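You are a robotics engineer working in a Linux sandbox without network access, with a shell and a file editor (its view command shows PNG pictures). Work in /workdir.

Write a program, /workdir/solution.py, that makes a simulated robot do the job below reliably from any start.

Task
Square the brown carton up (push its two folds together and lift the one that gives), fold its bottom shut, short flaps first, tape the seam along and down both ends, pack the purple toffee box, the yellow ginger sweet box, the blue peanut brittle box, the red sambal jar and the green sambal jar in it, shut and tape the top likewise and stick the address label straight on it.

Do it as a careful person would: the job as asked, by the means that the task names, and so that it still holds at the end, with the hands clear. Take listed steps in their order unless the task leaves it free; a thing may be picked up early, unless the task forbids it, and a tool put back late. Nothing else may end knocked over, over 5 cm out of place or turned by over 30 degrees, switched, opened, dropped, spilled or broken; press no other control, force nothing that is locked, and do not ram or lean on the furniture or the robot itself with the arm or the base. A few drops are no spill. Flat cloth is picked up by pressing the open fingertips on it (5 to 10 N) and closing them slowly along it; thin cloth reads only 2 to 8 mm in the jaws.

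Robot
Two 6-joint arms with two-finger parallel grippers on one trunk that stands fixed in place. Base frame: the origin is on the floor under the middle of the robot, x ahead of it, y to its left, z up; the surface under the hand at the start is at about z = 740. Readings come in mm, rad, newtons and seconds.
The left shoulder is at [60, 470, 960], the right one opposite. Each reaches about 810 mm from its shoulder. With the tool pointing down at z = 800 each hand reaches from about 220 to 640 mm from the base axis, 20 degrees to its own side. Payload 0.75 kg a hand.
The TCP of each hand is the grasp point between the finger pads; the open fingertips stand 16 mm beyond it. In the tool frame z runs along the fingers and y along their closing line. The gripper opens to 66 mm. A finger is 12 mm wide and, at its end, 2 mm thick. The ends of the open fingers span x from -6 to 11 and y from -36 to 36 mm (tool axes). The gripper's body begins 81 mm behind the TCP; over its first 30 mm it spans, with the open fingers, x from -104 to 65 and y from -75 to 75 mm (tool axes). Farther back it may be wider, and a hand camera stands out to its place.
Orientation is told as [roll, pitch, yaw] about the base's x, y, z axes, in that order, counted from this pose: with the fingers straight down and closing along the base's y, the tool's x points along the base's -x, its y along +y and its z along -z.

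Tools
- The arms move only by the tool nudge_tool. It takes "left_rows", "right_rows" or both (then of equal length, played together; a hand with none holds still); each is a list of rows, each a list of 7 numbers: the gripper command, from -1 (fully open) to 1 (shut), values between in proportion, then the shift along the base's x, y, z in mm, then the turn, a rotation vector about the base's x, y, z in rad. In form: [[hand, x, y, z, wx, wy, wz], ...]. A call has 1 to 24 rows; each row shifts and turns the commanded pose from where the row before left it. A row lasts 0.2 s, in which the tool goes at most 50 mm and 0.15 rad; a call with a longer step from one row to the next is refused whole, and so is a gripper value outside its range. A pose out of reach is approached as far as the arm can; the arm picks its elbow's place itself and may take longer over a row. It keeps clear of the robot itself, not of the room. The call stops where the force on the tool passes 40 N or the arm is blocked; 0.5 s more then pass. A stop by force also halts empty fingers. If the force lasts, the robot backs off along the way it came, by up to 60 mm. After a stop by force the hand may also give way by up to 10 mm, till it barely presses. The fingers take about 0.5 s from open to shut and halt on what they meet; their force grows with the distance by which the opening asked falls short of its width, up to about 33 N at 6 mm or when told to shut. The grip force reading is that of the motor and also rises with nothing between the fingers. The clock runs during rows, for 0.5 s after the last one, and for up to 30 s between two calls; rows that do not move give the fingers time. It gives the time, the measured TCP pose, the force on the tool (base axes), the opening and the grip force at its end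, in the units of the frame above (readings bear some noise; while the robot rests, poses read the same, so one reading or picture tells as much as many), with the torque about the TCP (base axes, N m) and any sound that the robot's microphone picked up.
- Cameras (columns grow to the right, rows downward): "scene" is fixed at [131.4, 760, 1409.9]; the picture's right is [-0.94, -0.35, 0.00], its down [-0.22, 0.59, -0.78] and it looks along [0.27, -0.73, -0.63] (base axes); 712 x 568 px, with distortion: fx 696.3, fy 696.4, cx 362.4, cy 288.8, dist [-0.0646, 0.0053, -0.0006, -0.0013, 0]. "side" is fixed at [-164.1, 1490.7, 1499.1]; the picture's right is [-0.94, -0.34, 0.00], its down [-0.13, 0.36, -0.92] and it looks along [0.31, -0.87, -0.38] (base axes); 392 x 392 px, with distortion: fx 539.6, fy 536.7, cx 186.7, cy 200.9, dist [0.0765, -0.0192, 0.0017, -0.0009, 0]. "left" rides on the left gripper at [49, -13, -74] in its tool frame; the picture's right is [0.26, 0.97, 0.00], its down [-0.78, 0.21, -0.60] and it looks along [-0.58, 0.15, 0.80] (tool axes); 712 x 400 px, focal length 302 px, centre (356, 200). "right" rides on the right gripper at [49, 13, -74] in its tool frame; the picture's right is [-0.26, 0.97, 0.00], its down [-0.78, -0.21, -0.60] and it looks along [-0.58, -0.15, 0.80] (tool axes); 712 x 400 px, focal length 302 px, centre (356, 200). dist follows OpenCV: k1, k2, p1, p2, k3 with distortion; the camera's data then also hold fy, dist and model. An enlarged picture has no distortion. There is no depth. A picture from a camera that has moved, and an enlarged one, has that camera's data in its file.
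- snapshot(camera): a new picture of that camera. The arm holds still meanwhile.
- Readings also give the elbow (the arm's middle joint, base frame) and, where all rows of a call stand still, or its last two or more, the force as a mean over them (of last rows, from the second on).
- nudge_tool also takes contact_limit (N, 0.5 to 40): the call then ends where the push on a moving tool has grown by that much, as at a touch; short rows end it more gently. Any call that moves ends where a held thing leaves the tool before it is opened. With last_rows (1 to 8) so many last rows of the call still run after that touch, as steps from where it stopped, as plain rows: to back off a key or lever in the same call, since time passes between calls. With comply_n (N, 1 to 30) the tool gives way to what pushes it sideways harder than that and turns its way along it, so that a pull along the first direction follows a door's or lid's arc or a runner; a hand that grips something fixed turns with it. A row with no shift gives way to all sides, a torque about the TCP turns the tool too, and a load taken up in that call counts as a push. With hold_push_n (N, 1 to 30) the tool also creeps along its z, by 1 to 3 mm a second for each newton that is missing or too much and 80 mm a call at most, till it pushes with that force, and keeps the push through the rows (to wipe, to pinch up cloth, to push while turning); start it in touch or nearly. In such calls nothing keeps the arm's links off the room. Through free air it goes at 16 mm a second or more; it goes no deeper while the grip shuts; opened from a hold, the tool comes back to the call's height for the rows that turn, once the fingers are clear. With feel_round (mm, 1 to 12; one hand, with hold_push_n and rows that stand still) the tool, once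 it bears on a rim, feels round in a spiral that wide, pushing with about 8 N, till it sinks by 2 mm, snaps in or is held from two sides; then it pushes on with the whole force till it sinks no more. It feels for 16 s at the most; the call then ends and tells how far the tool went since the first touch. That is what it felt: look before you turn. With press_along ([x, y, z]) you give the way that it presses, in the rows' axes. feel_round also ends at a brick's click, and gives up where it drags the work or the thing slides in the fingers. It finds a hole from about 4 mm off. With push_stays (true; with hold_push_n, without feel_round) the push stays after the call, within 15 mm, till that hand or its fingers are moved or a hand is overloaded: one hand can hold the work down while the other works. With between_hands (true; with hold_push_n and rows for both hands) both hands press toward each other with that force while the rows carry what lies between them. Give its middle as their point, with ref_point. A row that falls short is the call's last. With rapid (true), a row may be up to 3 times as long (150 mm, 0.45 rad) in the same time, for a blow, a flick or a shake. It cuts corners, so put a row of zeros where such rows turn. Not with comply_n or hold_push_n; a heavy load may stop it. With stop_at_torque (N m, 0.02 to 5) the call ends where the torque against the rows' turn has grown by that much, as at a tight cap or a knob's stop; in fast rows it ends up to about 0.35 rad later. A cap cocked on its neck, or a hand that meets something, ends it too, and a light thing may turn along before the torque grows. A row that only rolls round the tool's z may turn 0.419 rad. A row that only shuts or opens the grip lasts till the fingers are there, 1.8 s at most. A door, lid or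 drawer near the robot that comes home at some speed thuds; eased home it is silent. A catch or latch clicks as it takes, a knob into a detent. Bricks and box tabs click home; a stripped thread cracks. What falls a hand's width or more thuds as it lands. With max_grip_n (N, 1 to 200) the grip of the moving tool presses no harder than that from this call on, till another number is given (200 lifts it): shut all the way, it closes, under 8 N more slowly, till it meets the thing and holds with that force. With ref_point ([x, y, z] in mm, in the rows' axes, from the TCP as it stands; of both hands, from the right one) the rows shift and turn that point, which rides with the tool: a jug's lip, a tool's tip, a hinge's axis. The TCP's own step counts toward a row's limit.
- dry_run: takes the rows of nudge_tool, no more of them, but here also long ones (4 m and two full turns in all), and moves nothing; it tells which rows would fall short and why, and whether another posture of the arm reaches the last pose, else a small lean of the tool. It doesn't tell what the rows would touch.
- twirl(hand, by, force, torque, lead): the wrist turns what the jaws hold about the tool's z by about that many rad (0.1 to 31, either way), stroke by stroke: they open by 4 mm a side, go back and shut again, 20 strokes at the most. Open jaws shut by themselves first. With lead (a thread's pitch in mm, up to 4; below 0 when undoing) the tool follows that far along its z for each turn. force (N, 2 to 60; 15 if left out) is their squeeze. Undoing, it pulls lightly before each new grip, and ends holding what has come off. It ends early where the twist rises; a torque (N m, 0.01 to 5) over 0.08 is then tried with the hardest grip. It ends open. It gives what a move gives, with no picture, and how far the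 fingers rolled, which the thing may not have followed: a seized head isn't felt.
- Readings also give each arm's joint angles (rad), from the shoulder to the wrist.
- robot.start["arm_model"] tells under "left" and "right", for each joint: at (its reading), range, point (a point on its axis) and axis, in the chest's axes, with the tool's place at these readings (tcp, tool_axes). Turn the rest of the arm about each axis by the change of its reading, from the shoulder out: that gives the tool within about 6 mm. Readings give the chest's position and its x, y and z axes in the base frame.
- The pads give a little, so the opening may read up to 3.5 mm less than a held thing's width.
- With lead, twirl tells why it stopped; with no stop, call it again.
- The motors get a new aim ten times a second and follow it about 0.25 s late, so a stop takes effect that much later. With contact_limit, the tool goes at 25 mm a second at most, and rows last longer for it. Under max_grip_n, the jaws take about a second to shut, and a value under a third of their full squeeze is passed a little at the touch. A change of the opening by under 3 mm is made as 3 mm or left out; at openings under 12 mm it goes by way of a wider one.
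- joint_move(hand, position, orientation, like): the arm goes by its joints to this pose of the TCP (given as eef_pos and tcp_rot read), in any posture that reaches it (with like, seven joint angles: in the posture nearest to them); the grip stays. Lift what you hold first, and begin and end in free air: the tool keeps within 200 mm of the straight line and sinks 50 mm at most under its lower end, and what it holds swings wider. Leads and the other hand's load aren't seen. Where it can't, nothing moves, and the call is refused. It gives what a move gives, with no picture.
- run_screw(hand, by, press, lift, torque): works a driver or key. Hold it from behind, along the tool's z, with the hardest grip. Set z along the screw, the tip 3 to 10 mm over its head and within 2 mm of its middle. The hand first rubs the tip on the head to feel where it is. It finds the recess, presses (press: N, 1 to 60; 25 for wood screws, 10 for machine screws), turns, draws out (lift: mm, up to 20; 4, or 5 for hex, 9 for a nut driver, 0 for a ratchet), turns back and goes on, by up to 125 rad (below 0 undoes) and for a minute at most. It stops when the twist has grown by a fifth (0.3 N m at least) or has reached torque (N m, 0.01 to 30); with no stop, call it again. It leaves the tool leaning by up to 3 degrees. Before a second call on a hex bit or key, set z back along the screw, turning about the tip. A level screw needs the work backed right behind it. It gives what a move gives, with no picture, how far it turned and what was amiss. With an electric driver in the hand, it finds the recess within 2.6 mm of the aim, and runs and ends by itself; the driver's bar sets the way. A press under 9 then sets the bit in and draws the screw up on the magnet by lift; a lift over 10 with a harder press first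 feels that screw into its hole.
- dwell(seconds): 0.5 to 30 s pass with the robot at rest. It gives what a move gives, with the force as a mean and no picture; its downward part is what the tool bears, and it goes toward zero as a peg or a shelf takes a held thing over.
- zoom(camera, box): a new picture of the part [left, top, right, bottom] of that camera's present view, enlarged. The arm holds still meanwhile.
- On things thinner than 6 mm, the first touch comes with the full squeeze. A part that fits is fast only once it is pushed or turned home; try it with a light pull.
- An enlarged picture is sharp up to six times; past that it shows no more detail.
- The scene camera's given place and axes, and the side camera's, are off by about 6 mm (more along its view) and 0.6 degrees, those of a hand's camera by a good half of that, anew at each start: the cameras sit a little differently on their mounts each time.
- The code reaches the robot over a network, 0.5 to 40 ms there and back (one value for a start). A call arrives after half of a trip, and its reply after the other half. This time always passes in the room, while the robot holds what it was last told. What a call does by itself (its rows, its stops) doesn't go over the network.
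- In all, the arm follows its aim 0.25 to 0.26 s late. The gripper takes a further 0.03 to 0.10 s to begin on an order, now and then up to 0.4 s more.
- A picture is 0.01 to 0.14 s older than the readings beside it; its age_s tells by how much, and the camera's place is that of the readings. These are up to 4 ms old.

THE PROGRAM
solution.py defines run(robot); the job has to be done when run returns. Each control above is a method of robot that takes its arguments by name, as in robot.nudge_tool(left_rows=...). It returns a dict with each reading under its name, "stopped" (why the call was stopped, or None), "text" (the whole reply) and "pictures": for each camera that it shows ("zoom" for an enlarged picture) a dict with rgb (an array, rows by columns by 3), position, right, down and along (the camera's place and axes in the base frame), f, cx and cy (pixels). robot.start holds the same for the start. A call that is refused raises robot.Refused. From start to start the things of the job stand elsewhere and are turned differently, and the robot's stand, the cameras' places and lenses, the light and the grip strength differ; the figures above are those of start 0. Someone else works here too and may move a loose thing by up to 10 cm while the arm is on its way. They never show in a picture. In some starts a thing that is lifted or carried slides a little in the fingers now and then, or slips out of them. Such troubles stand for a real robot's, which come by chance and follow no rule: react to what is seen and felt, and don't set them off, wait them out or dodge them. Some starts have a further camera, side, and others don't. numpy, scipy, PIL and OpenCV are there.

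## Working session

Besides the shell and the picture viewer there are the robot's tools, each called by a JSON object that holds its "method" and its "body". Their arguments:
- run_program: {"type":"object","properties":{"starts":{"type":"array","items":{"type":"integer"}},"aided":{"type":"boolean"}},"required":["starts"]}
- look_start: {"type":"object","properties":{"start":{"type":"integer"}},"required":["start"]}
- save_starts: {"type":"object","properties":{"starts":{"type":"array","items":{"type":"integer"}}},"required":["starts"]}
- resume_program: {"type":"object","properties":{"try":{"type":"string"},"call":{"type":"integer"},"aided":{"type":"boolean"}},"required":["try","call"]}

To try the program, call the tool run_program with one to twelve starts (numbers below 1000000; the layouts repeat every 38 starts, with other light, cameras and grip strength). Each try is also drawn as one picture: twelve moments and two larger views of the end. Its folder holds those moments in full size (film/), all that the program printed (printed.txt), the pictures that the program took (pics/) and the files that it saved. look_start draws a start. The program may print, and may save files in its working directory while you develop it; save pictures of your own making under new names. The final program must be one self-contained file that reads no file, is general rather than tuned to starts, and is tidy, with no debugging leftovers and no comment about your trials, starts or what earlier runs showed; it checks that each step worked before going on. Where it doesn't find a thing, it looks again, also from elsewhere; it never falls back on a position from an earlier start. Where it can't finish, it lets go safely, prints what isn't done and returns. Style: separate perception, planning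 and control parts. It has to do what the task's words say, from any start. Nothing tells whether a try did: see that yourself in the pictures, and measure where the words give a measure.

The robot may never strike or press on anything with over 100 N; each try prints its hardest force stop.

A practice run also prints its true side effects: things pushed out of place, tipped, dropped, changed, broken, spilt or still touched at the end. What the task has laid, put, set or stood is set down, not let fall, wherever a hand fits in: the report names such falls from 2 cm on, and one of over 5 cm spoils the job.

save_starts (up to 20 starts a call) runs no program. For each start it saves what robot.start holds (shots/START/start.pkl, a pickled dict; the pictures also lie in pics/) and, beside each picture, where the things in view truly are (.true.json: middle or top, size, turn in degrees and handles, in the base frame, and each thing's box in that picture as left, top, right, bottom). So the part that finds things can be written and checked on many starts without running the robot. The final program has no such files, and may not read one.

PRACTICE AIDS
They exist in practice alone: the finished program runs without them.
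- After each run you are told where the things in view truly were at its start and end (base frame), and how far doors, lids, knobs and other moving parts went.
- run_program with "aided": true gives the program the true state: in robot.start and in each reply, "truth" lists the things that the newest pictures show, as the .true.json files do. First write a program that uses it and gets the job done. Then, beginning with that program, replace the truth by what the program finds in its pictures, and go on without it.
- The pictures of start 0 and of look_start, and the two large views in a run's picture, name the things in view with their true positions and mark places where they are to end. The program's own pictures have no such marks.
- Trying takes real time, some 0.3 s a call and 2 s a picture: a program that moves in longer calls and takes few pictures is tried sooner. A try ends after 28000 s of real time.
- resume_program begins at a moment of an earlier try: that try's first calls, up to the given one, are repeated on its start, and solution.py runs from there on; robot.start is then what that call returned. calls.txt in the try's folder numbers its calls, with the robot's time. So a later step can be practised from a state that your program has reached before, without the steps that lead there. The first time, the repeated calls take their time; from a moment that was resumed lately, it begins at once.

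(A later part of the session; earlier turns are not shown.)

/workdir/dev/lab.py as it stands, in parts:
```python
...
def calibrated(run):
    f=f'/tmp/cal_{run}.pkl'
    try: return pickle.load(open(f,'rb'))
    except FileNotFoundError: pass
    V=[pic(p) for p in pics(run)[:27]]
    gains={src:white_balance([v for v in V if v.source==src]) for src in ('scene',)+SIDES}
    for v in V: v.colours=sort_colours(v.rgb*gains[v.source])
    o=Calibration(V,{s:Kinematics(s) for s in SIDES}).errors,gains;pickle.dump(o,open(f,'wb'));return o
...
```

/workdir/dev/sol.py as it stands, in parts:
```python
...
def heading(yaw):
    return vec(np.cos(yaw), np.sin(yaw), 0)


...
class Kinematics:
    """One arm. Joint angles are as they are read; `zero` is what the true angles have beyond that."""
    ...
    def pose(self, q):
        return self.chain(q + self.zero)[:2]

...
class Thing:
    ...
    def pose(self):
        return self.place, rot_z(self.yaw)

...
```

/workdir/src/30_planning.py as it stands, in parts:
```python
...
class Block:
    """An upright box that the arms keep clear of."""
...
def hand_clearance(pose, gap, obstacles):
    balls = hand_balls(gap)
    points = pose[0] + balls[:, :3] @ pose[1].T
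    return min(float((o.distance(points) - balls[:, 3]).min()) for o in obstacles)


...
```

View /workdir/dev/v.png

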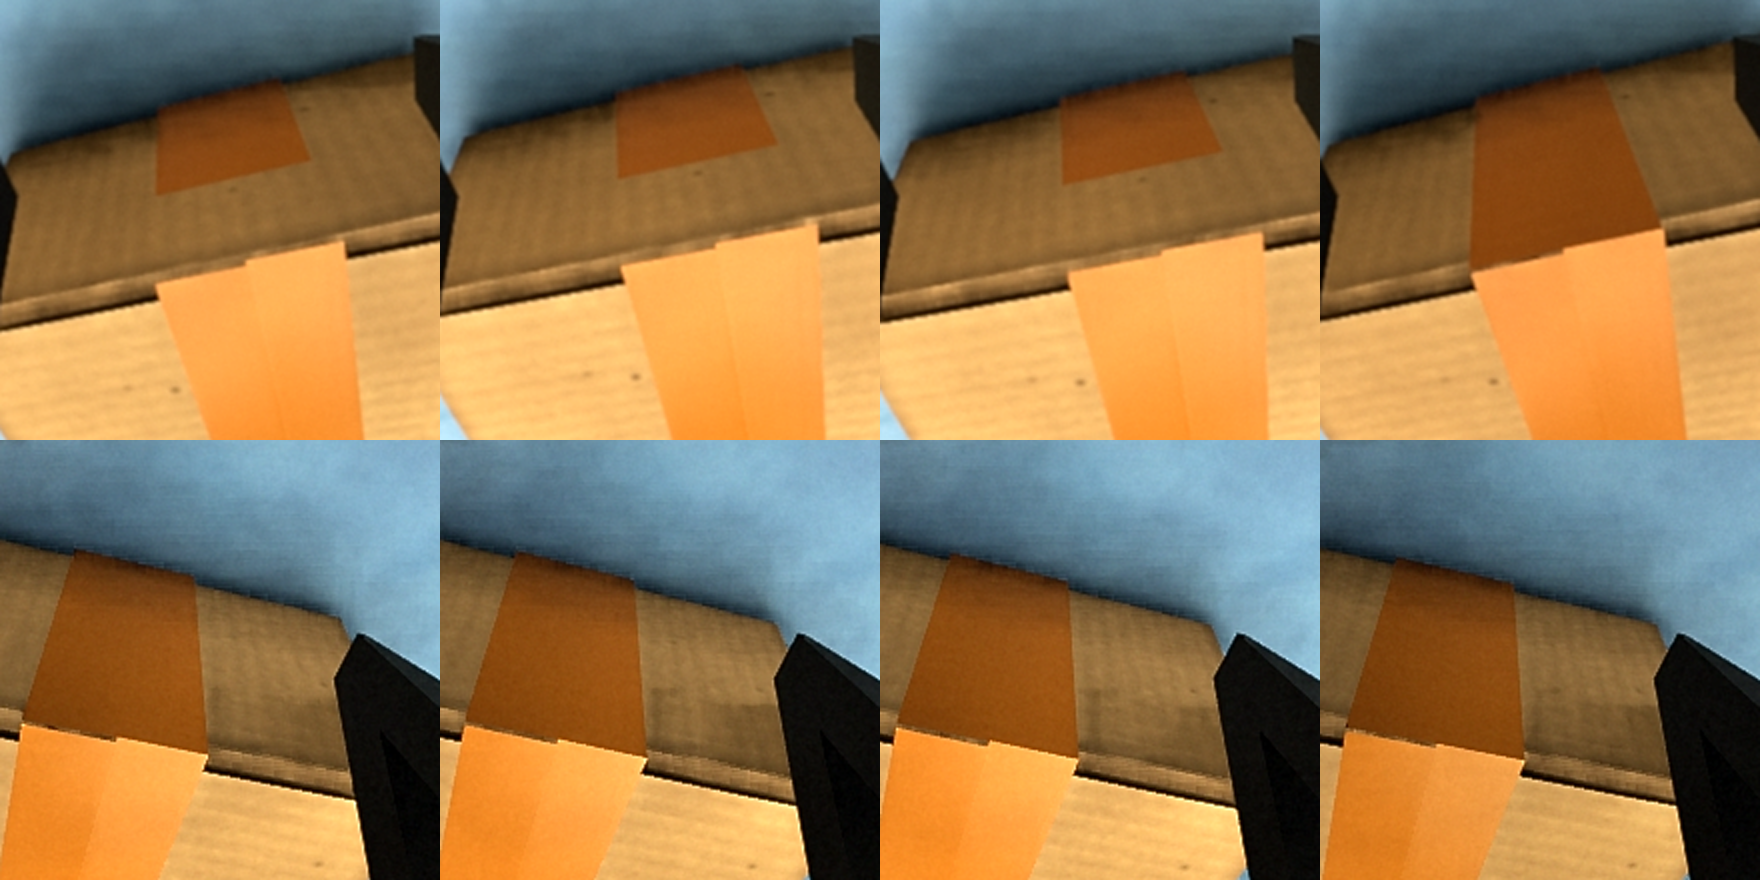

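```bash
cd /workdir/dev; cat > ta.py <<'EOF'
from lab import *
sol.DEV=sys.modules['wrap']
e,g=calibrated('133_start92');k=Kinematics('left');k.zero=e['left'][6:]
p,A=k.pose(vec(0.574,0.262,2.316,-0.058,0.531,-2.443));print(p,A*100)
rim=np.array([vec(319,220,800)+heading(a)*25.5 for a in np.radians([60,75,90,105,120])])
print((rim-p)@A)
print(hand_clearance((p,A),66,[Block((319,220,770),(51,51,60))]),hand_clearance((p-Z*22,A),66,[Block((319,220,770),(51,51,60))]))
EOF
python3 ta.py; cd ..; sed -n 150,259p src/30_planning.py; sed -n 95,190p src/54_flaps.py
```

```text
[314.4 314.1 779.9] [[  99.7    7.8    1.5]
 [   7.8  -99.7    0.4]
 [   1.5   -0.3 -100. ]]
[[ 11.9  73.1 -20.1]
 [  6.   70.1 -20.2]
 [ -0.5  68.7 -20.3]
 [ -7.1  69.1 -20.4]
 [-13.5  71.1 -20.5]]
12.475438744523508 4.797016064267723
    """Tool axes with x toward the yaw, and the fingers leaning from straight down toward it."""
    return frame(mix(-Z, heading(yaw), lean), x=heading(yaw))


def viewing_ways(arm, point):
    """Poses, as (cost, [pose], None), from which the arm's camera looks down on a point between the open fingers."""
    outward = unit(flat(point - arm.shoulder))
    for lean, turn, distance in itertools.product((0, 20, 35, 50, 65), range(0, 360, 45), (130, 190, 250)):
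        pose = placed(point, frame(mix(-Z, outward, lean * DEG), x=rot_z(turn * DEG) @ outward), vec(-25, 0, distance))
        yield 3 + 3 * unit(pose[1] @ (-74, 0, distance + 74))[2] + (distance - 130) / 60, [pose], None


def end_viewing_ways(arm, carton, end):
    """Poses from which the arm's camera sees an end wall of the shut carton and half of its top."""
    outward, wall = unit(flat(carton.centre - arm.shoulder)), carton.axes[:, 0] * end
    for lean, turn, away in itertools.product((0, 15, 30), (0, 20, -20), (50, 35)):
        axes = frame(mix(-Z, outward, lean * DEG), x=rot_z(turn * DEG) @ wall)
        yield lean / 40 + abs(turn) / 50 + (50 - away) / 40, [(carton.at(end * (END + away), 0, TOP + 45), axes)], None


LEANS = [(lean * DEG, abs(lean) / 80) for lean in (0, -15, 15, -30, 30, -42, 42)]


def grasp_ways(thing, leans=LEANS):
    """Ways down onto a piece of goods, as (cost, [above, at], None). `leans` lists (lean, cost)."""
    grip = thing.place + Z * (44 if thing.round else 24)
    for yaw in np.arange(0, 2 * np.pi, np.pi / 8) if thing.round else (thing.yaw, thing.yaw + np.pi):
        for lean, cost in leans:
            above = at_height(grip, thing.level + 108) + heading(yaw) * max(0.0, -lean - 0.25) * 80
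            yield cost, [(point, leaning(yaw, lean)) for point in (above, grip)], None


def raising_ways(jar):
    """Ways onto a lying jar from the side of its lid, so that a quarter turn of the hand stands it up."""
    leans = [(lean * DEG, cost) for lean, cost in ((-50, 0), (40, 0.1), (-44, 0.2), (33, 0.3))]
    return [way for way in grasp_ways(jar, leans) if way[1][1][1][:, 2] @ heading(jar.yaw) < 0]


def laying_ways(jar):
    """Ways onto a jar that is on its lid, so that a quarter turn of the hand lays it down."""
    return grasp_ways(jar, [(44 * DEG, 0), (36 * DEG, 0.2)])


def quarter_turned(jar, held):
    """The jar's pose in the tool's frame as it will count once it has been stood up or laid down."""
    if jar.lies:
        return chained(held, (vec(-30, 0, 25.5), rot_y(np.pi / 2)))
    up = held[1][:, 2]
    onward = unit(Z - up * up[2])
    return held[0] + up * 30 + onward * 25.5, frame(-onward, x=-up)


def can_raise(arm, jar, point, yaw, obstacles):
    """Tells whether the arm could stand the jar up if it lay at the point."""
    moved = copy.copy(jar)
    moved.place, moved.yaw, moved.level = point, yaw, TABLE
    return can_reach(arm, raising_ways(moved), obstacles)


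def can_reach(arm, ways, obstacles):
    try:
        best_way(arm, ways, obstacles, tolerance=0.04)
    except Trouble:
        return False
    return True


def drawing_ways(arm, thing):
    """Ways, as (cost, [above, on, nearer], None), of the shut fingers that draw a thing toward the shoulder by its top."""
    inward, along = unit(flat(arm.shoulder - thing.place)), heading(thing.yaw)
    top = thing.place + Z * thing.size[2] + along * (along @ inward) * (thing.size[0] - thing.size[1]) * 0.3
    for lean in (35, 45, 55, 62):
        axes = leaning(np.arctan2(-inward[1], -inward[0]), lean * DEG)
        yield lean / 100, [placed(top + shift, axes, TIP) for shift in (Z * 60, 0, inward * 55)], None


def dragging_ways(arm, track):
    """Ways, as (cost, [above, ...], None), of a fingertip on its half of the flat carton along a track of (place, yaw)."""
    for lean, inward, ahead in itertools.product((-10, 5, 20, 30, 40, 50), (0, 35), (0, 30, 45)):
        spots = [centre + rot_z(yaw) @ vec((135 - inward) * arm.sign, ahead, 12) for centre, yaw in track]
        axes = leaning(np.arctan2(*(arm.shoulder - spots[3])[1::-1]), -lean * DEG)
        yield abs(lean - 20) / 60 + (inward + ahead) / 100, [placed(p, axes, TIP) for p in [spots[0] + Z * 85] + spots], None


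def in_the_way(thing, zones):
    outline = np.array([(x, y, 0) for x in (-0.5, 0, 0.5) for y in (-0.5, 0, 0.5)]) * thing.size * (0.85 if thing.round else 1)
    return min(zone.distance(thing.place + outline @ rot_z(thing.yaw).T).min() for zone in zones)


def parking_places(thing, place, arm, zones):
    """The best free places (cost, point, yaw) for a piece of goods outside the zones."""
    others = [other.block() for other in place.goods if other is not thing] + [place.clutter] * (place.clutter is not None)
    yaws, places = np.array((210, 270, 90)) * DEG if thing.lies else (0, np.pi / 2), []
    for x, y in itertools.product(np.arange(place.low[0], 640, 15), np.arange(250, place.high[1], 15)):
        point = vec(x, y, TABLE)
        radius = norm(flat(point - arm.shoulder))
        for yaw in yaws if 230 < radius < 560 else ():
            body, jaws = (point + Z * 20 + np.array([(a, b, 0) for a in (-1, 0, 1) for b in (-1, 0, 1)]) * half @ rot_z(yaw).T
                          for half in (thing.size / 2, vec(15, 52, 0)))
            room = min((body[:, :2] - place.low).min() - 12, (place.high - body[:, :2]).min() - 12,
                       *(zone.distance(body).min() for zone in zones),
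                       *(other.distance(np.vstack([body, jaws])).min() - 8 for other in others))
            if room > 0:
                crowding = sum(max(0, 32 - other.distance(body).min()) for other in others)
                places.append((max(0, 12 - room) / 12 + crowding / 12 + max(0, radius - 480) / 100
                               + norm(point - thing.place) / 600 - min(room, 40) / 400, point, yaw))
    places, obstacles = sorted(places, key=lambda entry: entry[0]), place.around(thing)
    return list(itertools.islice((entry for entry in places if not thing.lies or can_raise(arm, thing, *entry[1:], obstacles)), 25))


        rig, left, right = self.rig, self.left, self.right
        for radius in (50, 40):
            rig.follow({left: [back.pose(t) for t in np.linspace(back.degrees, 88, 4)[1:]]}, 12, brace={left: back.resistance(88)}, learn=False)
            back.degrees = 88
            DEV.fl('beside')
            if left.miss[2] > -8:
                break
            rig.follow({right: [front.pose(90, radius)]}, 6, brace={right: -Z * 10}, learn=False)
            front.carton.upper[back.k] = 85 * DEG
            back.carton = front.carton = self.see_carton()
        self.bend_flaps([back], (89, 90))

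    def straddle(self, back):
        """Leaves the left hand holding both long flaps down, astride the seam."""
        rig, left, right, carton = self.rig, self.left, self.right, self.place.carton
        rig.follow({left: [back.pose(90, lean=0)]}, 6, brace={left: -Z * 10})
        DEV.fl('both')
        rig.follow({right: [shifted(right.aim, Z * 30), shifted(right.aim, Z * 90 + carton.axes @ (50, -50, 0))], left: [left.aim] * 2},
                   12, brace={left: -Z * 17})
        carton.upper[:] = np.pi / 2
        DEV.fl('end')

    def shut_back_flap(self, back, front):
        self.bend_flaps([back], back.beyond(15, 35, 55, 70))
        self.shut_beside(back, front)
        self.straddle(back)

    def take_back_flap(self, **options):
        self.see_carton(**options)
        back = self.back_flap()
        self.take_flaps(back)
        return back

    def holds_seam(self):
        """Tells whether the left hand is seen and felt to bear on the seam."""
        carton = self.place.carton.fitted(self.eyes.look_all())
        _, across, up = (self.left.where - carton.centre) @ carton.axes
        DEV.say('seam held', carton.score, across, up, self.left.force[2])
        return carton.score > 0 and abs(across) < 20 and up < TOP + 16 and self.left.force[2] > 4

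    def make_sure_shut(self, newtons):
        """If the carton has slid away from under the hand, it is put back in place and the long flaps are folded again."""
        for attempt in range(3):
            if self.holds_seam():
                return
            if attempt == 2:
                raise Trouble("the long flaps do not stay shut")
            self.rig.line({arm: shifted(arm.now, Z * 100) for arm in self.rig.arms}, 15)
            self.watch()
            ajar = self.place.carton.changed(upper=vec(0, 0, -40, -55) * DEG)
            self.see_carton([ajar.changed(turn=turn * DEG) for turn in (0, 30, -30)], flaps=LONG, reach=30)
            self.slide_carton(self.work, WORK_YAW, newtons)
            self.see_carton(flaps=LONG)
            front = self.front_flap(-25)
            self.take_flaps(front)
            self.bend_flaps([front], front.beyond(35, 55, 72, 88, 90))
            self.pin_down(front, newtons)
            self.shut_back_flap(self.take_back_flap(flaps=[3]), front)

    def shut_bottom(self):
        """Both short flaps are creased to stay down. The long ones are pushed against each other while they are steep."""
        near, far = self.fold_short_flaps(-9, 1, -1)
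        self.bend_flaps([far], (95,))
        self.crease(near)
        self.leave_flaps(near, far)
        self.see_carton()
        front, back = self.front_flap(-25), self.back_flap()
        front.radii = (0, 32), (66, 59)
        self.take_flaps(back, front)
        self.bend_flaps([front, back], (15, 32, 47))
        self.bend_flaps([front], (68, 88, 90))
        self.pin_down(front, 11)
        back.carton.upper[back.k] = 35 * DEG
        back.catch_up(self.see_carton())
        DEV.say('catch', back.degrees)
        self.shut_back_flap(back, front)
        self.make_sure_shut(11)

    def shut_top(self):
        """The goods leave no room to crease the near flap, so it is held until a long flap lies on it.

        The finger slides down that flap as it pushes, which keeps the carton from sliding away.
        """
        rig, left = self.rig, self.left
        near, far = self.fold_short_flaps(22, 0.4, 1)
        self.leave_flaps(far)
        self.bend_flaps([near], (96,))
        front = self.front_flap(0)
        front.radii = (-5, 35, 55, 90), (71, 58, 58, 66)
        self.take_flaps(front)
        self.bend_flaps([front], (15, 35, 55, 72, 88, 90))
        self.pin_down(front, 16)
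        rig.follow({left: [near.pose(92), shifted(near.pose(90), Z * 30), shifted(near.pose(90), Z * 100)]})
        near.carton.upper[0] = np.pi / 2
        self.shut_back_flap(self.take_back_flap(), front)
        self.make_sure_shut(15)
```

```bash
cd /workdir; wc -l src/*; cat src/56_tape*
```

```text
   210 src/10_geometry.py
   199 src/20_perception.py
   370 src/22_models.py
   185 src/24_carton.py
   259 src/30_planning.py
   258 src/32_hands.py
   302 src/40_control.py
    92 src/44_taping.py
   276 src/50_job.py
    93 src/52_square.py
   190 src/54_flaps.py
   166 src/56_tape.py
    94 src/58_move.py
    45 src/60_pack.py
    77 src/62_label.py
    63 src/90_steps.py
  2879 total

    def grip_gun(self, seat):
        """Shuts the fingers on the tape gun's handle, so that it has this seat; returns the tool's pose, or None if it missed."""
        rig, right, gun = self.rig, self.right, self.place.gun
        right.open_to(66)
        at, before, upright = chained(gun.pose, inverse(seat)), gun.place, gun.upright
        rig.go(right, best_way(right, [(0, [shifted(at, Z * 75), at], None)])[2], self.place.obstacles(), 20)
        rig.settle(right, within=4, tries=1)
        if not gun.locate([self.eyes.look("right"), self.eyes.look("scene")]):
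            return self.find_again(gun, right)
        if norm(gun.place - before) > 12 or gun.upright != upright:
            return None
        at, self.gun_home = chained(gun.pose, inverse(seat)), self.gun_home or (gun.place, gun.yaw)
        rig.line({right: shifted(at, Z * 30)})
        rig.settle(right, within=2.5, tries=2)
        rig.line({right: at}, 15)
        rig.settle(right, within=2, tries=2)
        rig.set_fingers({right: 0})
        DEV.say('gun', right.width, right.miss)
        if abs(right.width - 23) < 4:
            return at
        self.let_gun_go(at)

    def let_gun_go(self, at):
        self.rig.set_fingers({self.right: 66})
        self.rig.line({self.right: shifted(at, Z * 75)})

    def shift_gun(self, shift, turn=0.0):
        """Draws the tape gun over the table with the upright hand, which needs less room than the leaning one."""
        rig, right, gun = self.rig, self.right, self.place.gun

        def track(seat):
            return [chained((gun.place + shift * t, rot_z(gun.yaw + turn * t)), inverse(seat)) for t in np.linspace(0, 1, 5)]

        seats = [chained((0 * Z, rot_z(way_round)), gun_seat(0.0, 8)) for way_round in (np.pi, 0)]
        seat = best_way(right, [(k, track(seat), seat) for k, seat in enumerate(seats)])[1]
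        if self.grip_gun(seat):
            poses = track(seat)
            rig.follow({right: [shifted(pose, Z * 4) for pose in poses] + poses[-1:]}, 6 + 6 * abs(turn))
            rig.settle(right, within=3, tries=2)
            gun.place, gun.yaw = gun.place + shift, gun.yaw + turn
            self.let_gun_go(poses[-1])

    def take_gun(self):
        """Takes hold of the tape gun; where it lies too near the robot's stand for that, shifts it first."""
        for _ in range(6):
            room = hand_clearance(chained(self.place.gun.pose, inverse(gun_seat(40 * DEG))), 66, STAND)
            if not self.place.gun.upright:
                self.turn_gun_over(*self.gun_home)
            elif room < 8:
                self.shift_gun(X * (16 - room))
            elif self.grip_gun(gun_seat(40 * DEG)):
                self.gun_hand = GunHand(self.right, gun_seat(46 * DEG))
                return
        raise Trouble("the tape gun could not be picked up")

    def put_gun_back(self):
        rig, right, gun = self.rig, self.right, self.place.gun
        at = self.gun_hand.lying(gun)
        rig.go(right, best_way(right, [(0, [shifted(at, Z * 65), at], None)])[2], self.place.obstacles(gun), 20, 25)
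        rig.line({right: shifted(at, Z * 25)}, 20)
        rig.settle(right, within=4, tries=1)
        rig.line({right: shifted(at, -Z * 3)}, 8)
        right.unload()
        rig.follow({right: [at]})
        self.let_gun_go(at)

    def turn_gun_over(self, home, home_yaw):
        """Lifts the overturned gun by the end of its handle; a light grip lets it hang straight, and it is laid down the other way up."""
        rig, right, gun = self.rig, self.right, self.place.gun
        _, at, *path = best_way(right, righting_ways(self.place, home, home_yaw), STAND)[0]
        if not self.grip_gun(chained(inverse(at), gun.pose)):
            return
        right.hold(np.array([(0, 0, 0, 20)]), 4.6)
        with contextlib.suppress(Slip):
            for pose in path[:6]:
                rig.follow({right: [pose]}, 15, learn=False)
            rig.set_fingers({right: 0}, 12)
            rig.set_fingers({right: 0})
            rig.follow({right: path[6:13]}, 20, learn=False)
            for pose in path[13:]:
                rig.follow({right: [pose]}, 12, learn=False)
            right.unload()
        self.find_fallen_gun()

    def draw_gun_to(self, place, yaw):
        gun = self.place.gun
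        for _ in range(8):
            turn = wrap(yaw - gun.yaw)
            if not gun.upright:
                self.turn_gun_over(place, yaw)
            elif norm(place - gun.place) < 20 and abs(turn) < 8 * DEG:
                return
            else:
                share = min(1.0, 80 * DEG / (abs(turn) + 1e-6))
                self.shift_gun((place - gun.place) * share, turn * share)
        raise Trouble("the tape gun could not be drawn to its place")

    def find_fallen_gun(self):
        right, gun = self.right, self.place.gun
        gun.place, gun.has_fallen = at_height(right.where, TABLE) + heading(gun.yaw) * 30, True
        self.let_gun_go(right.now)
        self.rig.wait(2)
        if not gun.locate(self.look_down(right, gun.place + Z * 110)):
            self.find_again(gun, right)
        DEV.say('fallen', gun.place, gun.yaw / DEG, gun.upright)

    def use_gun(self, bare):
        """Picks the tape gun up, makes a pass with it and puts it back. If it slips out, it is first drawn to where it lay."""
        gun, home = self.place.gun, None
        for _ in range(6):
            self.take_gun()
            home = home or (gun.place, gun.yaw)
            with contextlib.suppress(Slip):
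                self.rig.line({self.right: shifted(self.right.aim, Z * 75)}, 15)
                self.lay_tape(bare)
                bare = []
                return self.put_gun_back()
            try:
                self.find_fallen_gun()
                self.draw_gun_to(*home)
            except Trouble as trouble:
                print("The tape gun has slipped out of the hand and is not back at its place:", trouble)
            if not bare:
                return
        raise Trouble("the tape gun does not stay in the hand")

    def bring_gun(self):
        """Holds the gun over the far end of the carton and looks where its roller is."""
        rig, right, gun, carton = self.rig, self.right, self.place.gun, self.place.carton
        start = GunHand(right, gun_seat(46 * DEG)).rolling(carton, 175, 80, -18)
        rig.go(right, best_way(right, [(0, [start], None)], tolerance=0.5)[2], self.place.obstacles(gun), 20, 25)
        rig.settle(right, within=5, tries=1)
        views = self.eyes.look_all()
        seat = find_gun_seat(gun, views, right.now)
        carton = self.place.carton = self.see_carton(views=views).on_seam(views[1])
        aside = find_roller(views[1], chained(right.now, seat), carton.axes[:, 1:])[0]
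        self.gun_hand = GunHand(right, shifted(seat, right.now[1].T @ carton.axes[:, 1] * aside))
        DEV.seen()
        DEV.tp('bring')

    def anchor(self):
        rig, left = self.rig, self.left
        left.open_to(0)
        rig.go(left, best_way(left, [(0, [shifted(anchor_pose(self.place.carton), Z * 30)], None)])[2], self.place.obstacles(), 15)
        press_beside_seam(rig, self.place.carton)

    def lay_tape(self, bare):
        for _ in range(3):
            self.bring_gun()
            taping = Taping(self.rig, self.place.carton, self.gun_hand, bare)
            try:
                return taping.run()
            except Astray:
                taping.lift()
        raise Trouble("the tape gun does not stay on the carton")

    def see_tape(self):
        """The faces on which tape is missing."""
        rig, carton, obstacles = self.rig, self.place.carton, self.place.obstacles()
        for arm, end in ((self.left, -1), (self.right, 1)):
            arm.open_to(66)
            rig.go(arm, best_way(arm, end_viewing_ways(arm, carton, end), obstacles, wanted=25)[2], obstacles, 20)
        rig.wait(0.5)
        views = self.eyes.look_all()
        return self.see_carton(views=views).bare_faces(*views[1:])
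```

```bash
cd /workdir; cat src/44_taping*; cat src/32_hands*
```

```text
def press_beside_seam(rig, carton):
    rig.line({rig.left: shifted(anchor_pose(carton), Z * 12)})
    rig.line({rig.left: anchor_pose(carton)}, 10)
    rig.press({rig.left: (-Z, Taping.HOLD)}, 2)


class Taping:
    """One pass of the tape gun: up the far wall (face 1), along the top (0) and down the near wall (-1).

    The left hand holds the carton down, and so also tells when it slides. A spot is (along, up, tilt of the gun).
    """

    HOLD, WALL, OVER = 17, END + ROLLER_RADIUS, TOP + ROLLER_RADIUS

    def __init__(self, rig, carton, hand, bare):
        self.rig, self.carton, self.hand, self.bare = rig, carton, hand, bare
        self.held_at = rig.left.where

    def move(self, spots, pace, push=None, learn=False):
        """Returns where the roller has got to in the carton's frame."""
        left, right, carton = self.rig.left, self.rig.right, self.carton
        carton.centre, self.held_at = carton.centre + flat(left.where - self.held_at), left.where
        self.rig.follow({right: [self.hand.rolling(carton, *spot) for spot in spots]}, pace, push and {right: push}, learn=learn)
        DEV.tp(spots[-1] + (push[1] * 10 if push else 0,))
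        return (right.where - carton.centre) @ carton.axes

    def back_up(self, face):
        """The left hand leans against the push that is to come."""
        left = self.rig.left
        self.rig.follow({left: [left.aim]}, push={left: (-Z, self.HOLD)}, brace={left: self.carton.axes[:, 0] * face * 3.5}, learn=False)

    def on_top(self, stops, newtons=6.0):
        for along in stops:
            spot = along, self.OVER, np.interp(along, (-112, 25, 110), (46, 12, -4))
            if self.move([spot], 7, (-Z, newtons), True)[2] < self.OVER - 15:
                raise Astray("the roller has run off the top")

    def on_wall(self, face, heights, tilt):
        """Where the wall is bare, it is pressed harder until tape is heard to come off the roll."""
        rig, inward, before = self.rig, -self.carton.axes[:, 0] * face, self.rig.heard.count("rip")
        rig.right.depth = 2.0

        def press(up, newtons):
            if self.move([(face * self.WALL, up, tilt)], 7, (inward, newtons), True)[0] * face < self.WALL - 32:
                raise Astray("the roller has run off the wall")

        press(heights[0], 3.5)
        for count, up in enumerate(heights[1:-1], 1):
            for newtons in (4.0, 4.8, 5.5, 6.2, 7.0):
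                press(up, newtons)
                if newtons > 5 and face not in self.bare or rig.heard.count("rip") >= before + count:
                    break
            rig.right.effort = min(rig.right.effort, 0.0)
        press(heights[-1], 2.5)

    def run(self):
        rig, left = self.rig, self.rig.left
        self.back_up(1)
        rig.line({rig.right: self.hand.rolling(self.carton, self.WALL + 14, 2, -18)}, 15)
        rig.settle(rig.right, within=3, tries=2)
        self.on_wall(1, (2, 13, 38, 44), -19)
        self.move([(self.WALL, self.OVER + 4, -12)], 7, (-self.carton.axes[:, 0], 0.5))
        for more in (5, 10, 16):
            if self.move([(END - 20, self.OVER + more, -5)], 10)[0] < END - 10:
                break
        self.back_up(0)
        self.on_top([END - 21], 4.0)
        self.on_top([END - 17, END - 17, 80, 45])
        if left.width > 10:
            rig.follow({left: [left.aim]})
            rig.line({left: shifted(left.aim, Z * 25)}, 10)
            left.open_to(0)
            press_beside_seam(rig, self.carton)
            self.held_at = left.where
        self.on_top([20, -8, -40, -75, -98, -111])
        self.move([(-END - 8, self.OVER, 50)], 7, (-Z, 4.0))
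        for more in (2, 7, 13):
            if self.move([(-self.WALL - more, TOP + 4, 53), (-self.WALL - more, TOP - 8, 56)], 10)[2] < TOP - 2:
                break
        self.back_up(-1)
        self.on_wall(-1, (44, 37, 13, 2), 58)
        self.move([(-155, 4, 50), (-185, 10, 35), (-215, 25, 22), (-235, 55, 12), (-240, 110, 10)], 10)
        rig.follow({left: [left.now, shifted(left.now, Z * 20), shifted(left.now, Z * 60 + self.carton.axes[:, 1] * 30)]}, 15, learn=False)

    def lift(self):
        """Takes the gun off the carton, wherever it is."""
        right, carton = self.rig.right, self.carton
        along = (right.where - carton.centre) @ carton.axes[:, 0]
        away = shifted(right.now, carton.axes[:, 0] * 30 * np.sign(along) * (abs(along) > 90))
        self.rig.follow({right: [away, shifted(away, Z * (carton.centre[2] + 110 - right.where[2]))]}, 12, learn=False)


class FoldHands:
    """Poses of the two hands at the folds of the flat carton; u runs from the left fold to the right one.

    The right hand leans so that its outer fingertip is `bite` lower than the inner one, which lies on the carton.
    """

    GAP = 30

    def __init__(self, left, right, blank, bite):
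        self.left, self.right = left, right
        self.u = heading(BLANK_YAW + wrap(blank.yaw - BLANK_YAW, np.pi))
        self.v, self.steep = cross(Z, self.u), np.arccos(bite / self.GAP) / DEG
        left.point = vec(2.5, -2 * np.sign(self.stop(Z)[1][:, 1] @ self.u), 16)
        right.point = vec(2.5, self.GAP / 2 * np.sign(self.lifter(Z)[1][:, 1] @ self.u), 16)

    def stop(self, point, slope=52):
        return placed(point, frame(mix(self.u, -Z, slope * DEG), x=-self.v), self.left.point)

    def lifter(self, point, slope=None, lean=0):
        axes = frame(mix(-self.u, -Z, (slope or self.steep) * DEG), x=-self.v)
        return placed(point, rot(self.u * lean * DEG) @ axes, self.right.point)

    def on_arc(self, hinge, degrees, more=0):
        return self.lifter(hinge + mix(self.u, Z, degrees * DEG) * (2 * HALF_WIDTH + more),
                           np.interp(degrees, (45, 90), (72, 83)), np.interp(degrees, (90, 135), (0, -18)))


def flap_carrying(carton, point):
    """The pose that pinches the open carton's back flap, and the path from there that stands the carton at the point."""
    s, tipped, turn = carton.axes[:, 0], np.arccos(min(1.0, carton.axes[2, 2])), wrap(WORK_YAW - carton.yaw)
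    hinge, onward, normal = carton.flap(3, 0.0)
    grasp, path = (hinge + onward * 64 + normal * BOARD / 2 - s * 35, frame(mix(-onward, s, 37 * DEG), x=-s)), []
    for t in np.linspace(0, 1, 16)[1:]:
        lean = np.interp(t, (0.1, 0.75), (tipped, 0))
        height = (HALF_WIDTH + BOARD) * np.sin(lean) + (HALF_HEIGHT + FLAP) * np.cos(lean) + np.interp(t, (0, 0.1, 0.75, 1), (0, 30, 30, 14))
        centre = at_height(carton.centre + (point - carton.centre) * t, TABLE + height)
        turning = rot_z(np.interp(t, (0.4, 1), (0, turn))) @ rot(s * (lean - tipped))
        path.append(shifted(turned(grasp, turning, carton.centre), centre - carton.centre))
    return grasp, path


class FlapHand:
    """Poses in which a fingertip lies on the outer face of one of the carton's upper flaps.

    `stances` tells, for some angles of the flap, how far the hand leans outward and along the hinge. With a gap,
    the flap begins between the fingers; without, the shut fingers push with their edge.
    """

    def __init__(self, arm, carton, k, gap, offset, stances, flip=1):
        self.arm, self.carton, self.k, self.gap, self.offset, self.flip = arm, carton, k, gap, offset, flip
        self.stances, self.degrees = np.transpose(stances), carton.upper[k] / DEG - 12
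        self.radii = (0, 90), (66, 66)

    def pose(self, degrees, radius=None, lean=None):
        hinge, onward, normal = self.carton.flap(self.k, degrees * DEG)
        _, outward, along = self.carton.side(self.k)
        usual, slant = (np.interp(degrees, self.stances[0], row) for row in self.stances[1:])
        down = -Z - outward * np.tan((usual if lean is None else lean) * DEG) - along * np.tan(slant * DEG)
        spot = hinge + onward * (radius or np.interp(degrees, *self.radii)) + normal * BOARD + along * self.offset
        if self.gap:
            return placed(spot, frame(down, y=outward * self.flip), vec(2.5, self.flip * self.gap / 2, 16))
        return placed(spot, frame(down, x=-outward), vec(np.interp(degrees, (50, 100), (10, -5)), 0, 16))

    def catch_up(self, carton):
        """Goes on from where the fingertip is on the carton as it has been seen anew."""
        hinge, up, outward = carton.flap(self.k, 0.0)
        tip = chained(self.arm.now, (vec(2.5, self.flip * self.gap / 2, 16), np.eye(3)))[0] - hinge
        self.carton, self.degrees = carton, (np.arctan2(-tip @ outward, tip @ up) + BOARD / norm(tip)) / DEG

    def beyond(self, *stages):
        """Those of the stages that are still to come."""
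        return [degrees for degrees in stages if degrees > self.degrees + 5]

    def resistance(self, degrees):
        """The force that the hand has to exert."""
        return -self.carton.flap(self.k, degrees * DEG)[2] * (4.5 if self.k in SHORT else 7.0)


class GunHand:
    """Poses of the tool that holds the tape gun."""

    BALLS = np.array([(20, 0, 29, 45), (35, 9, 29, 56), (-110, -17, 29, 22), (-145, -17, 29, 18), (100, -25, 29, 35), (141, -50, 29, 28)])

    def __init__(self, arm, seat):
        self.seat = seat
        arm.hold(np.c_[seat[0] + self.BALLS[:, :3] @ seat[1].T, self.BALLS[:, 3]], 4.6, seat[0] + seat[1] @ ROLLER)

    def lying(self, gun):
        return chained(gun.pose, inverse(self.seat))

    def rolling(self, carton, along, up, degrees):
        """The roller is over the seam's line, and the gun points down, turned by `degrees` toward the far end."""
        s = carton.axes[:, 0]
        x, y = mix(-Z, s, degrees * DEG), mix(s, Z, degrees * DEG)
        return chained(placed(carton.at(along, 0, up), np.column_stack([x, y, cross(x, y)]), ROLLER), inverse(self.seat))


def on_its_nose(pose, side, degrees, pitch, way_round):
    """The pose of the tool that holds the gun by the end of its handle and has raised that by these degrees.

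    `side` is 1 for a gun that lies upside down and -1 for one that is upright.
    """
    grip = vec(145, 17 * side, 0) + rot_y(degrees * DEG) @ vec(-245, 0, 22 - 2 * side)
    return chained(pose, (grip, frame(mix(-Z, X, pitch * DEG), y=Y * way_round)))


def righting_ways(place, home, home_yaw):
    """Ways, as (cost, [above, at, ...], None), that hang the overturned gun up, turn it round and lay it down near its home."""
    gun, obstacles = place.gun, place.obstacles(place.gun)[1:]
    room = np.array([(x, y, 30) for x in range(-160, 230, 38) for y in (-65, 0, 65)])
    rests = []
    for x, y, turn in itertools.product(range(-90, 31, 30), range(-210, 121, 30), (0, -25, 25)):
        rest = home + (x, y, 0), rot_z(home_yaw + turn * DEG)
        points = rest[0] + room @ rest[1].T
        if min((points[:, :2] - place.low).min() + 50, *(other.distance(points).min() for other in obstacles)) > 12:
            rests.append((np.hypot(x, y) / 150 + abs(turn) / 50, rest, home_yaw + turn * DEG))
    for (cost, rest, yaw), pitch, way_round, more in itertools.product(sorted(rests, key=lambda r: r[0])[:6], (0, 25), (1, -1), (0, -2 * np.pi)):
        lifting = [on_its_nose(gun.pose, 1, degrees, pitch * (1 - degrees / 80), way_round) for degrees in (0, 15, 30, 45, 60, 80)]
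        laying = [on_its_nose(rest, -1, degrees, np.interp(degrees, (0, 60), (25, 45)), -way_round) for degrees in (70, 55, 40, 25, 14, 7)]
        hung, turn = at_height(lifting[-1][0], TABLE + 300), (yaw - gun.yaw + np.pi) % (2 * np.pi) + more
        turning = [(hung + (at_height(laying[0][0], hung[2]) - hung) * t, rot_z(turn * t) @ lifting[-1][1]) for t in np.linspace(0, 1, 7)]
        yield cost + abs(turn) / 6, [shifted(lifting[0], Z * 75), *lifting, *turning, (turning[-1][0], laying[0][1]), *laying], None


def anchor_pose(carton):
    """Where the shut left fingers hold the carton down and leave the seam free."""
    s, n = carton.axes[:, 0], carton.axes[:, 1]
    return placed(carton.at(-45, 60, TOP), frame(-Z - n * 0.85 + s * 0.25, y=n), TIP)


class Clamp:
    """Poses in which the hands squeeze the long walls: two fingertips of the left hand against one of the right."""

    def __init__(self, along, up):
        self.spot = vec(along, 0, up)

    def left(self, pose, pitch, away=0.0):
        centre, axes = pose
        n = axes[:, 1]
        return placed(centre + axes @ self.spot + n * (HALF_WIDTH + BOARD + 3 + away),
                      frame(mix(-n, -axes[:, 2], pitch * DEG), y=-axes[:, 0]), TIP)

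    def right(self, pose, away=0.0):
        centre, axes = pose
        n = axes[:, 1]
        return placed(centre + axes @ self.spot - n * (HALF_WIDTH + BOARD + 3 + away),
                      frame(mix(mix(n, cross(Z, n), 22 * DEG), -Z, 40 * DEG), x=cross(Z, n)), TIP)


def level_pose(point, across, roll=0.0):
    """A frame at the point whose y is `across`, with its far end turned up by the roll."""
    return point, frame(Z, y=across) @ rot_y(-roll)


def rolling_pitch(point, roll):
    """How far the left hand leans while it rolls the carton: hardly, so that its pads bear, until it has to keep off the table."""
    return np.interp(point[2] - TABLE, (68, 112), (26 if roll < np.pi / 2 else -13, 5))


def way_to_rest(carton, roll):
    """The carton's rest, upright if can be, that the hands reach from their present roll; and their roll there."""
    for rest in np.array((0, 180, 90, -90)) * DEG:
        beyond = wrap(roll + rest - carton.roll - np.pi / 2)
        if abs(beyond) < 130 * DEG and (rest or abs(beyond) > 38 * DEG):
            return carton.resting(rest), np.pi / 2 + np.clip(beyond, -110 * DEG, 110 * DEG)


FLOOR = TABLE + 2 * BOARD


class Slot:
    """A place in the carton. The hand is too wide to come down upright beside a wall.

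    So it leans toward the middle: along the seam by the way it has taken the thing, and across it by tilting the
    thing, which rocks back when it is let go. It comes down `spare` beyond the place, with its camera toward `facing`.
    """

    def __init__(self, along, across, tilt, lean, spare, facing, on=None):
        self.along, self.across, self.tilt, self.lean = along, across, tilt * DEG, lean * DEG
        self.spare, self.facing, self.on = spare, facing, on

    def way(self, carton, thing, held, level, aside=0.0):
        """Tool poses above the carton, on its floor before the place, and at the place."""
        s, n = carton.axes[:, 0], carton.axes[:, 1]
        axes = rot_z(carton.yaw) @ held[1].T
        axes = axes if axes[:, 0] @ s * self.facing > 0 else rot_z(np.pi) @ axes
        height = (thing.size[1] * np.sin(self.tilt) + thing.size[2] * np.cos(self.tilt)) / 2
        middle, tilt = at_height(carton.at(self.along, self.across, 0), level + height), s * self.tilt * np.sign(self.across)
        at = placed(middle, rot(tilt) @ axes, held[0] + held[1][:, 2] * thing.size[2] / 2)
        offset = s * self.spare + n * (aside - (at[0] - at[1][:, 2] * 85 - carton.centre) @ n)
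        above = shifted(turned(at, rot(-tilt * 0.8), middle), offset + Z * (205 + FLOOR - level))
        return [above] + [shifted(at, offset + Z * lift) for lift in (120, 22, 7)] + [shifted(at, Z * 3), at]


SLOTS = {"red": Slot(-87, 37, 22, 24, 8, -1), "green": Slot(-87, -37, 22, 24, 8, -1), "purple": Slot(-2, 30, 19, 0, 12, 1),
         "blue": Slot(0, -42, 24, 0, 12, 1), "yellow": Slot(-12, 40, 22, 0, 0, -1, "purple")}


class LabelHand:
    """Poses of the tool that pinches one end of the label, which hangs from the fingertips by its free length."""

    PITCH, DROOP, BITE, FREE = 35 * DEG, 12 * DEG, 12.0, 102.0

    def __init__(self, turn, flip):
        self.axes = frame(mix(X, -Z, self.PITCH), y=Z * flip) @ rot_y(turn * DEG)

    def pose(self, tip, onward, steeper=0):
        return placed(tip, frame(Z, x=onward) @ rot_y(steeper * DEG) @ self.axes, TIP)

    def taking(self, label, onward):
        at = self.pose(label.place + Z * (label.size[2] + 3) - onward * (label.size[1] / 2 - self.BITE), onward)
        return [shifted(at, -onward * 35), at]

    def laying(self, end, onward):
        """From above the place, by way of the free end's first touch at `end`, until the label lies flat."""
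        arc = [end + mix(-onward, Z, angle) * (self.FREE - 2) for angle in np.linspace(self.PITCH + self.DROOP, 3 * DEG, 7)]
        return [self.pose(tip, onward) for tip in [arc[0] + Z * 40, arc[0] + Z * 12] + arc]

    def load(self):
        return np.array([(*(TIP + self.axes.T @ (mix(X, -Z, self.PITCH + self.DROOP) * r)), 40) for r in (30, 80)])


def label_ways(place):
    """Ways, as (cost, [before, at], hand), to the end of the label that sticks out of the feeder."""
    return [(abs(turn) / 25, hand.taking(place.label, place.behind_label()), hand) for turn in (0, 15, -15, 30, -30)
            for flip in (1, -1) for hand in [LabelHand(turn, flip)]]


WORK_PLACES = [vec(x, y, TABLE) for x, y in ((405, -90), (390, -80), (375, -70), (390, -45), (372, -45), (360, -25))]
WORK_YAW = -38 * DEG


def choose_work_place(place):
    """The first place for shutting the carton at which the tape gun and the hand that takes the label have room."""
    def room(point):
        carton = Carton(point + Z * (HALF_HEIGHT + BOARD), rot_z(WORK_YAW), np.pi / 2).changed(upper=np.pi / 2, lower=np.pi / 2)
        gun = np.array([carton.at(along, across, -20) for along in (124, 170, 215) for across in (-40, 0, 40)])
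        hand = max(min(hand_clearance(pose, 40, [carton]) for pose in poses) for _, poses, _ in label_ways(place))
        return min(place.feeder().distance(gun).min(), hand - 15, 15)

    return max(WORK_PLACES, key=room)



FOLD_ZONE = Block((395, 0, TABLE), (310, 520, 400))


def way_out_for_gun(place):
    """The least shift that takes the tape gun away from the flat carton's right fold and not against anything else."""
    gun = place.gun
    points = np.vstack([*gun.layers[0][0], drum(ROLLER, 2 * ROLLER_RADIUS, 48)]) @ rot_z(gun.yaw).T + gun.place
    others = [other for other in (place.feeder(), place.clutter) if other is not None]

    def cost(shift):
        room = min(other.distance(points + shift).min() for other in others)
        return norm(shift) + 3 * max(0, -FOLD_ZONE.distance(points + shift).min()) + 10 * max(0, 15 - room) * shift.any()

    return min((vec(x, y, 0) for x in range(-40, 41, 20) for y in range(0, -200, -10)), key=cost)
```

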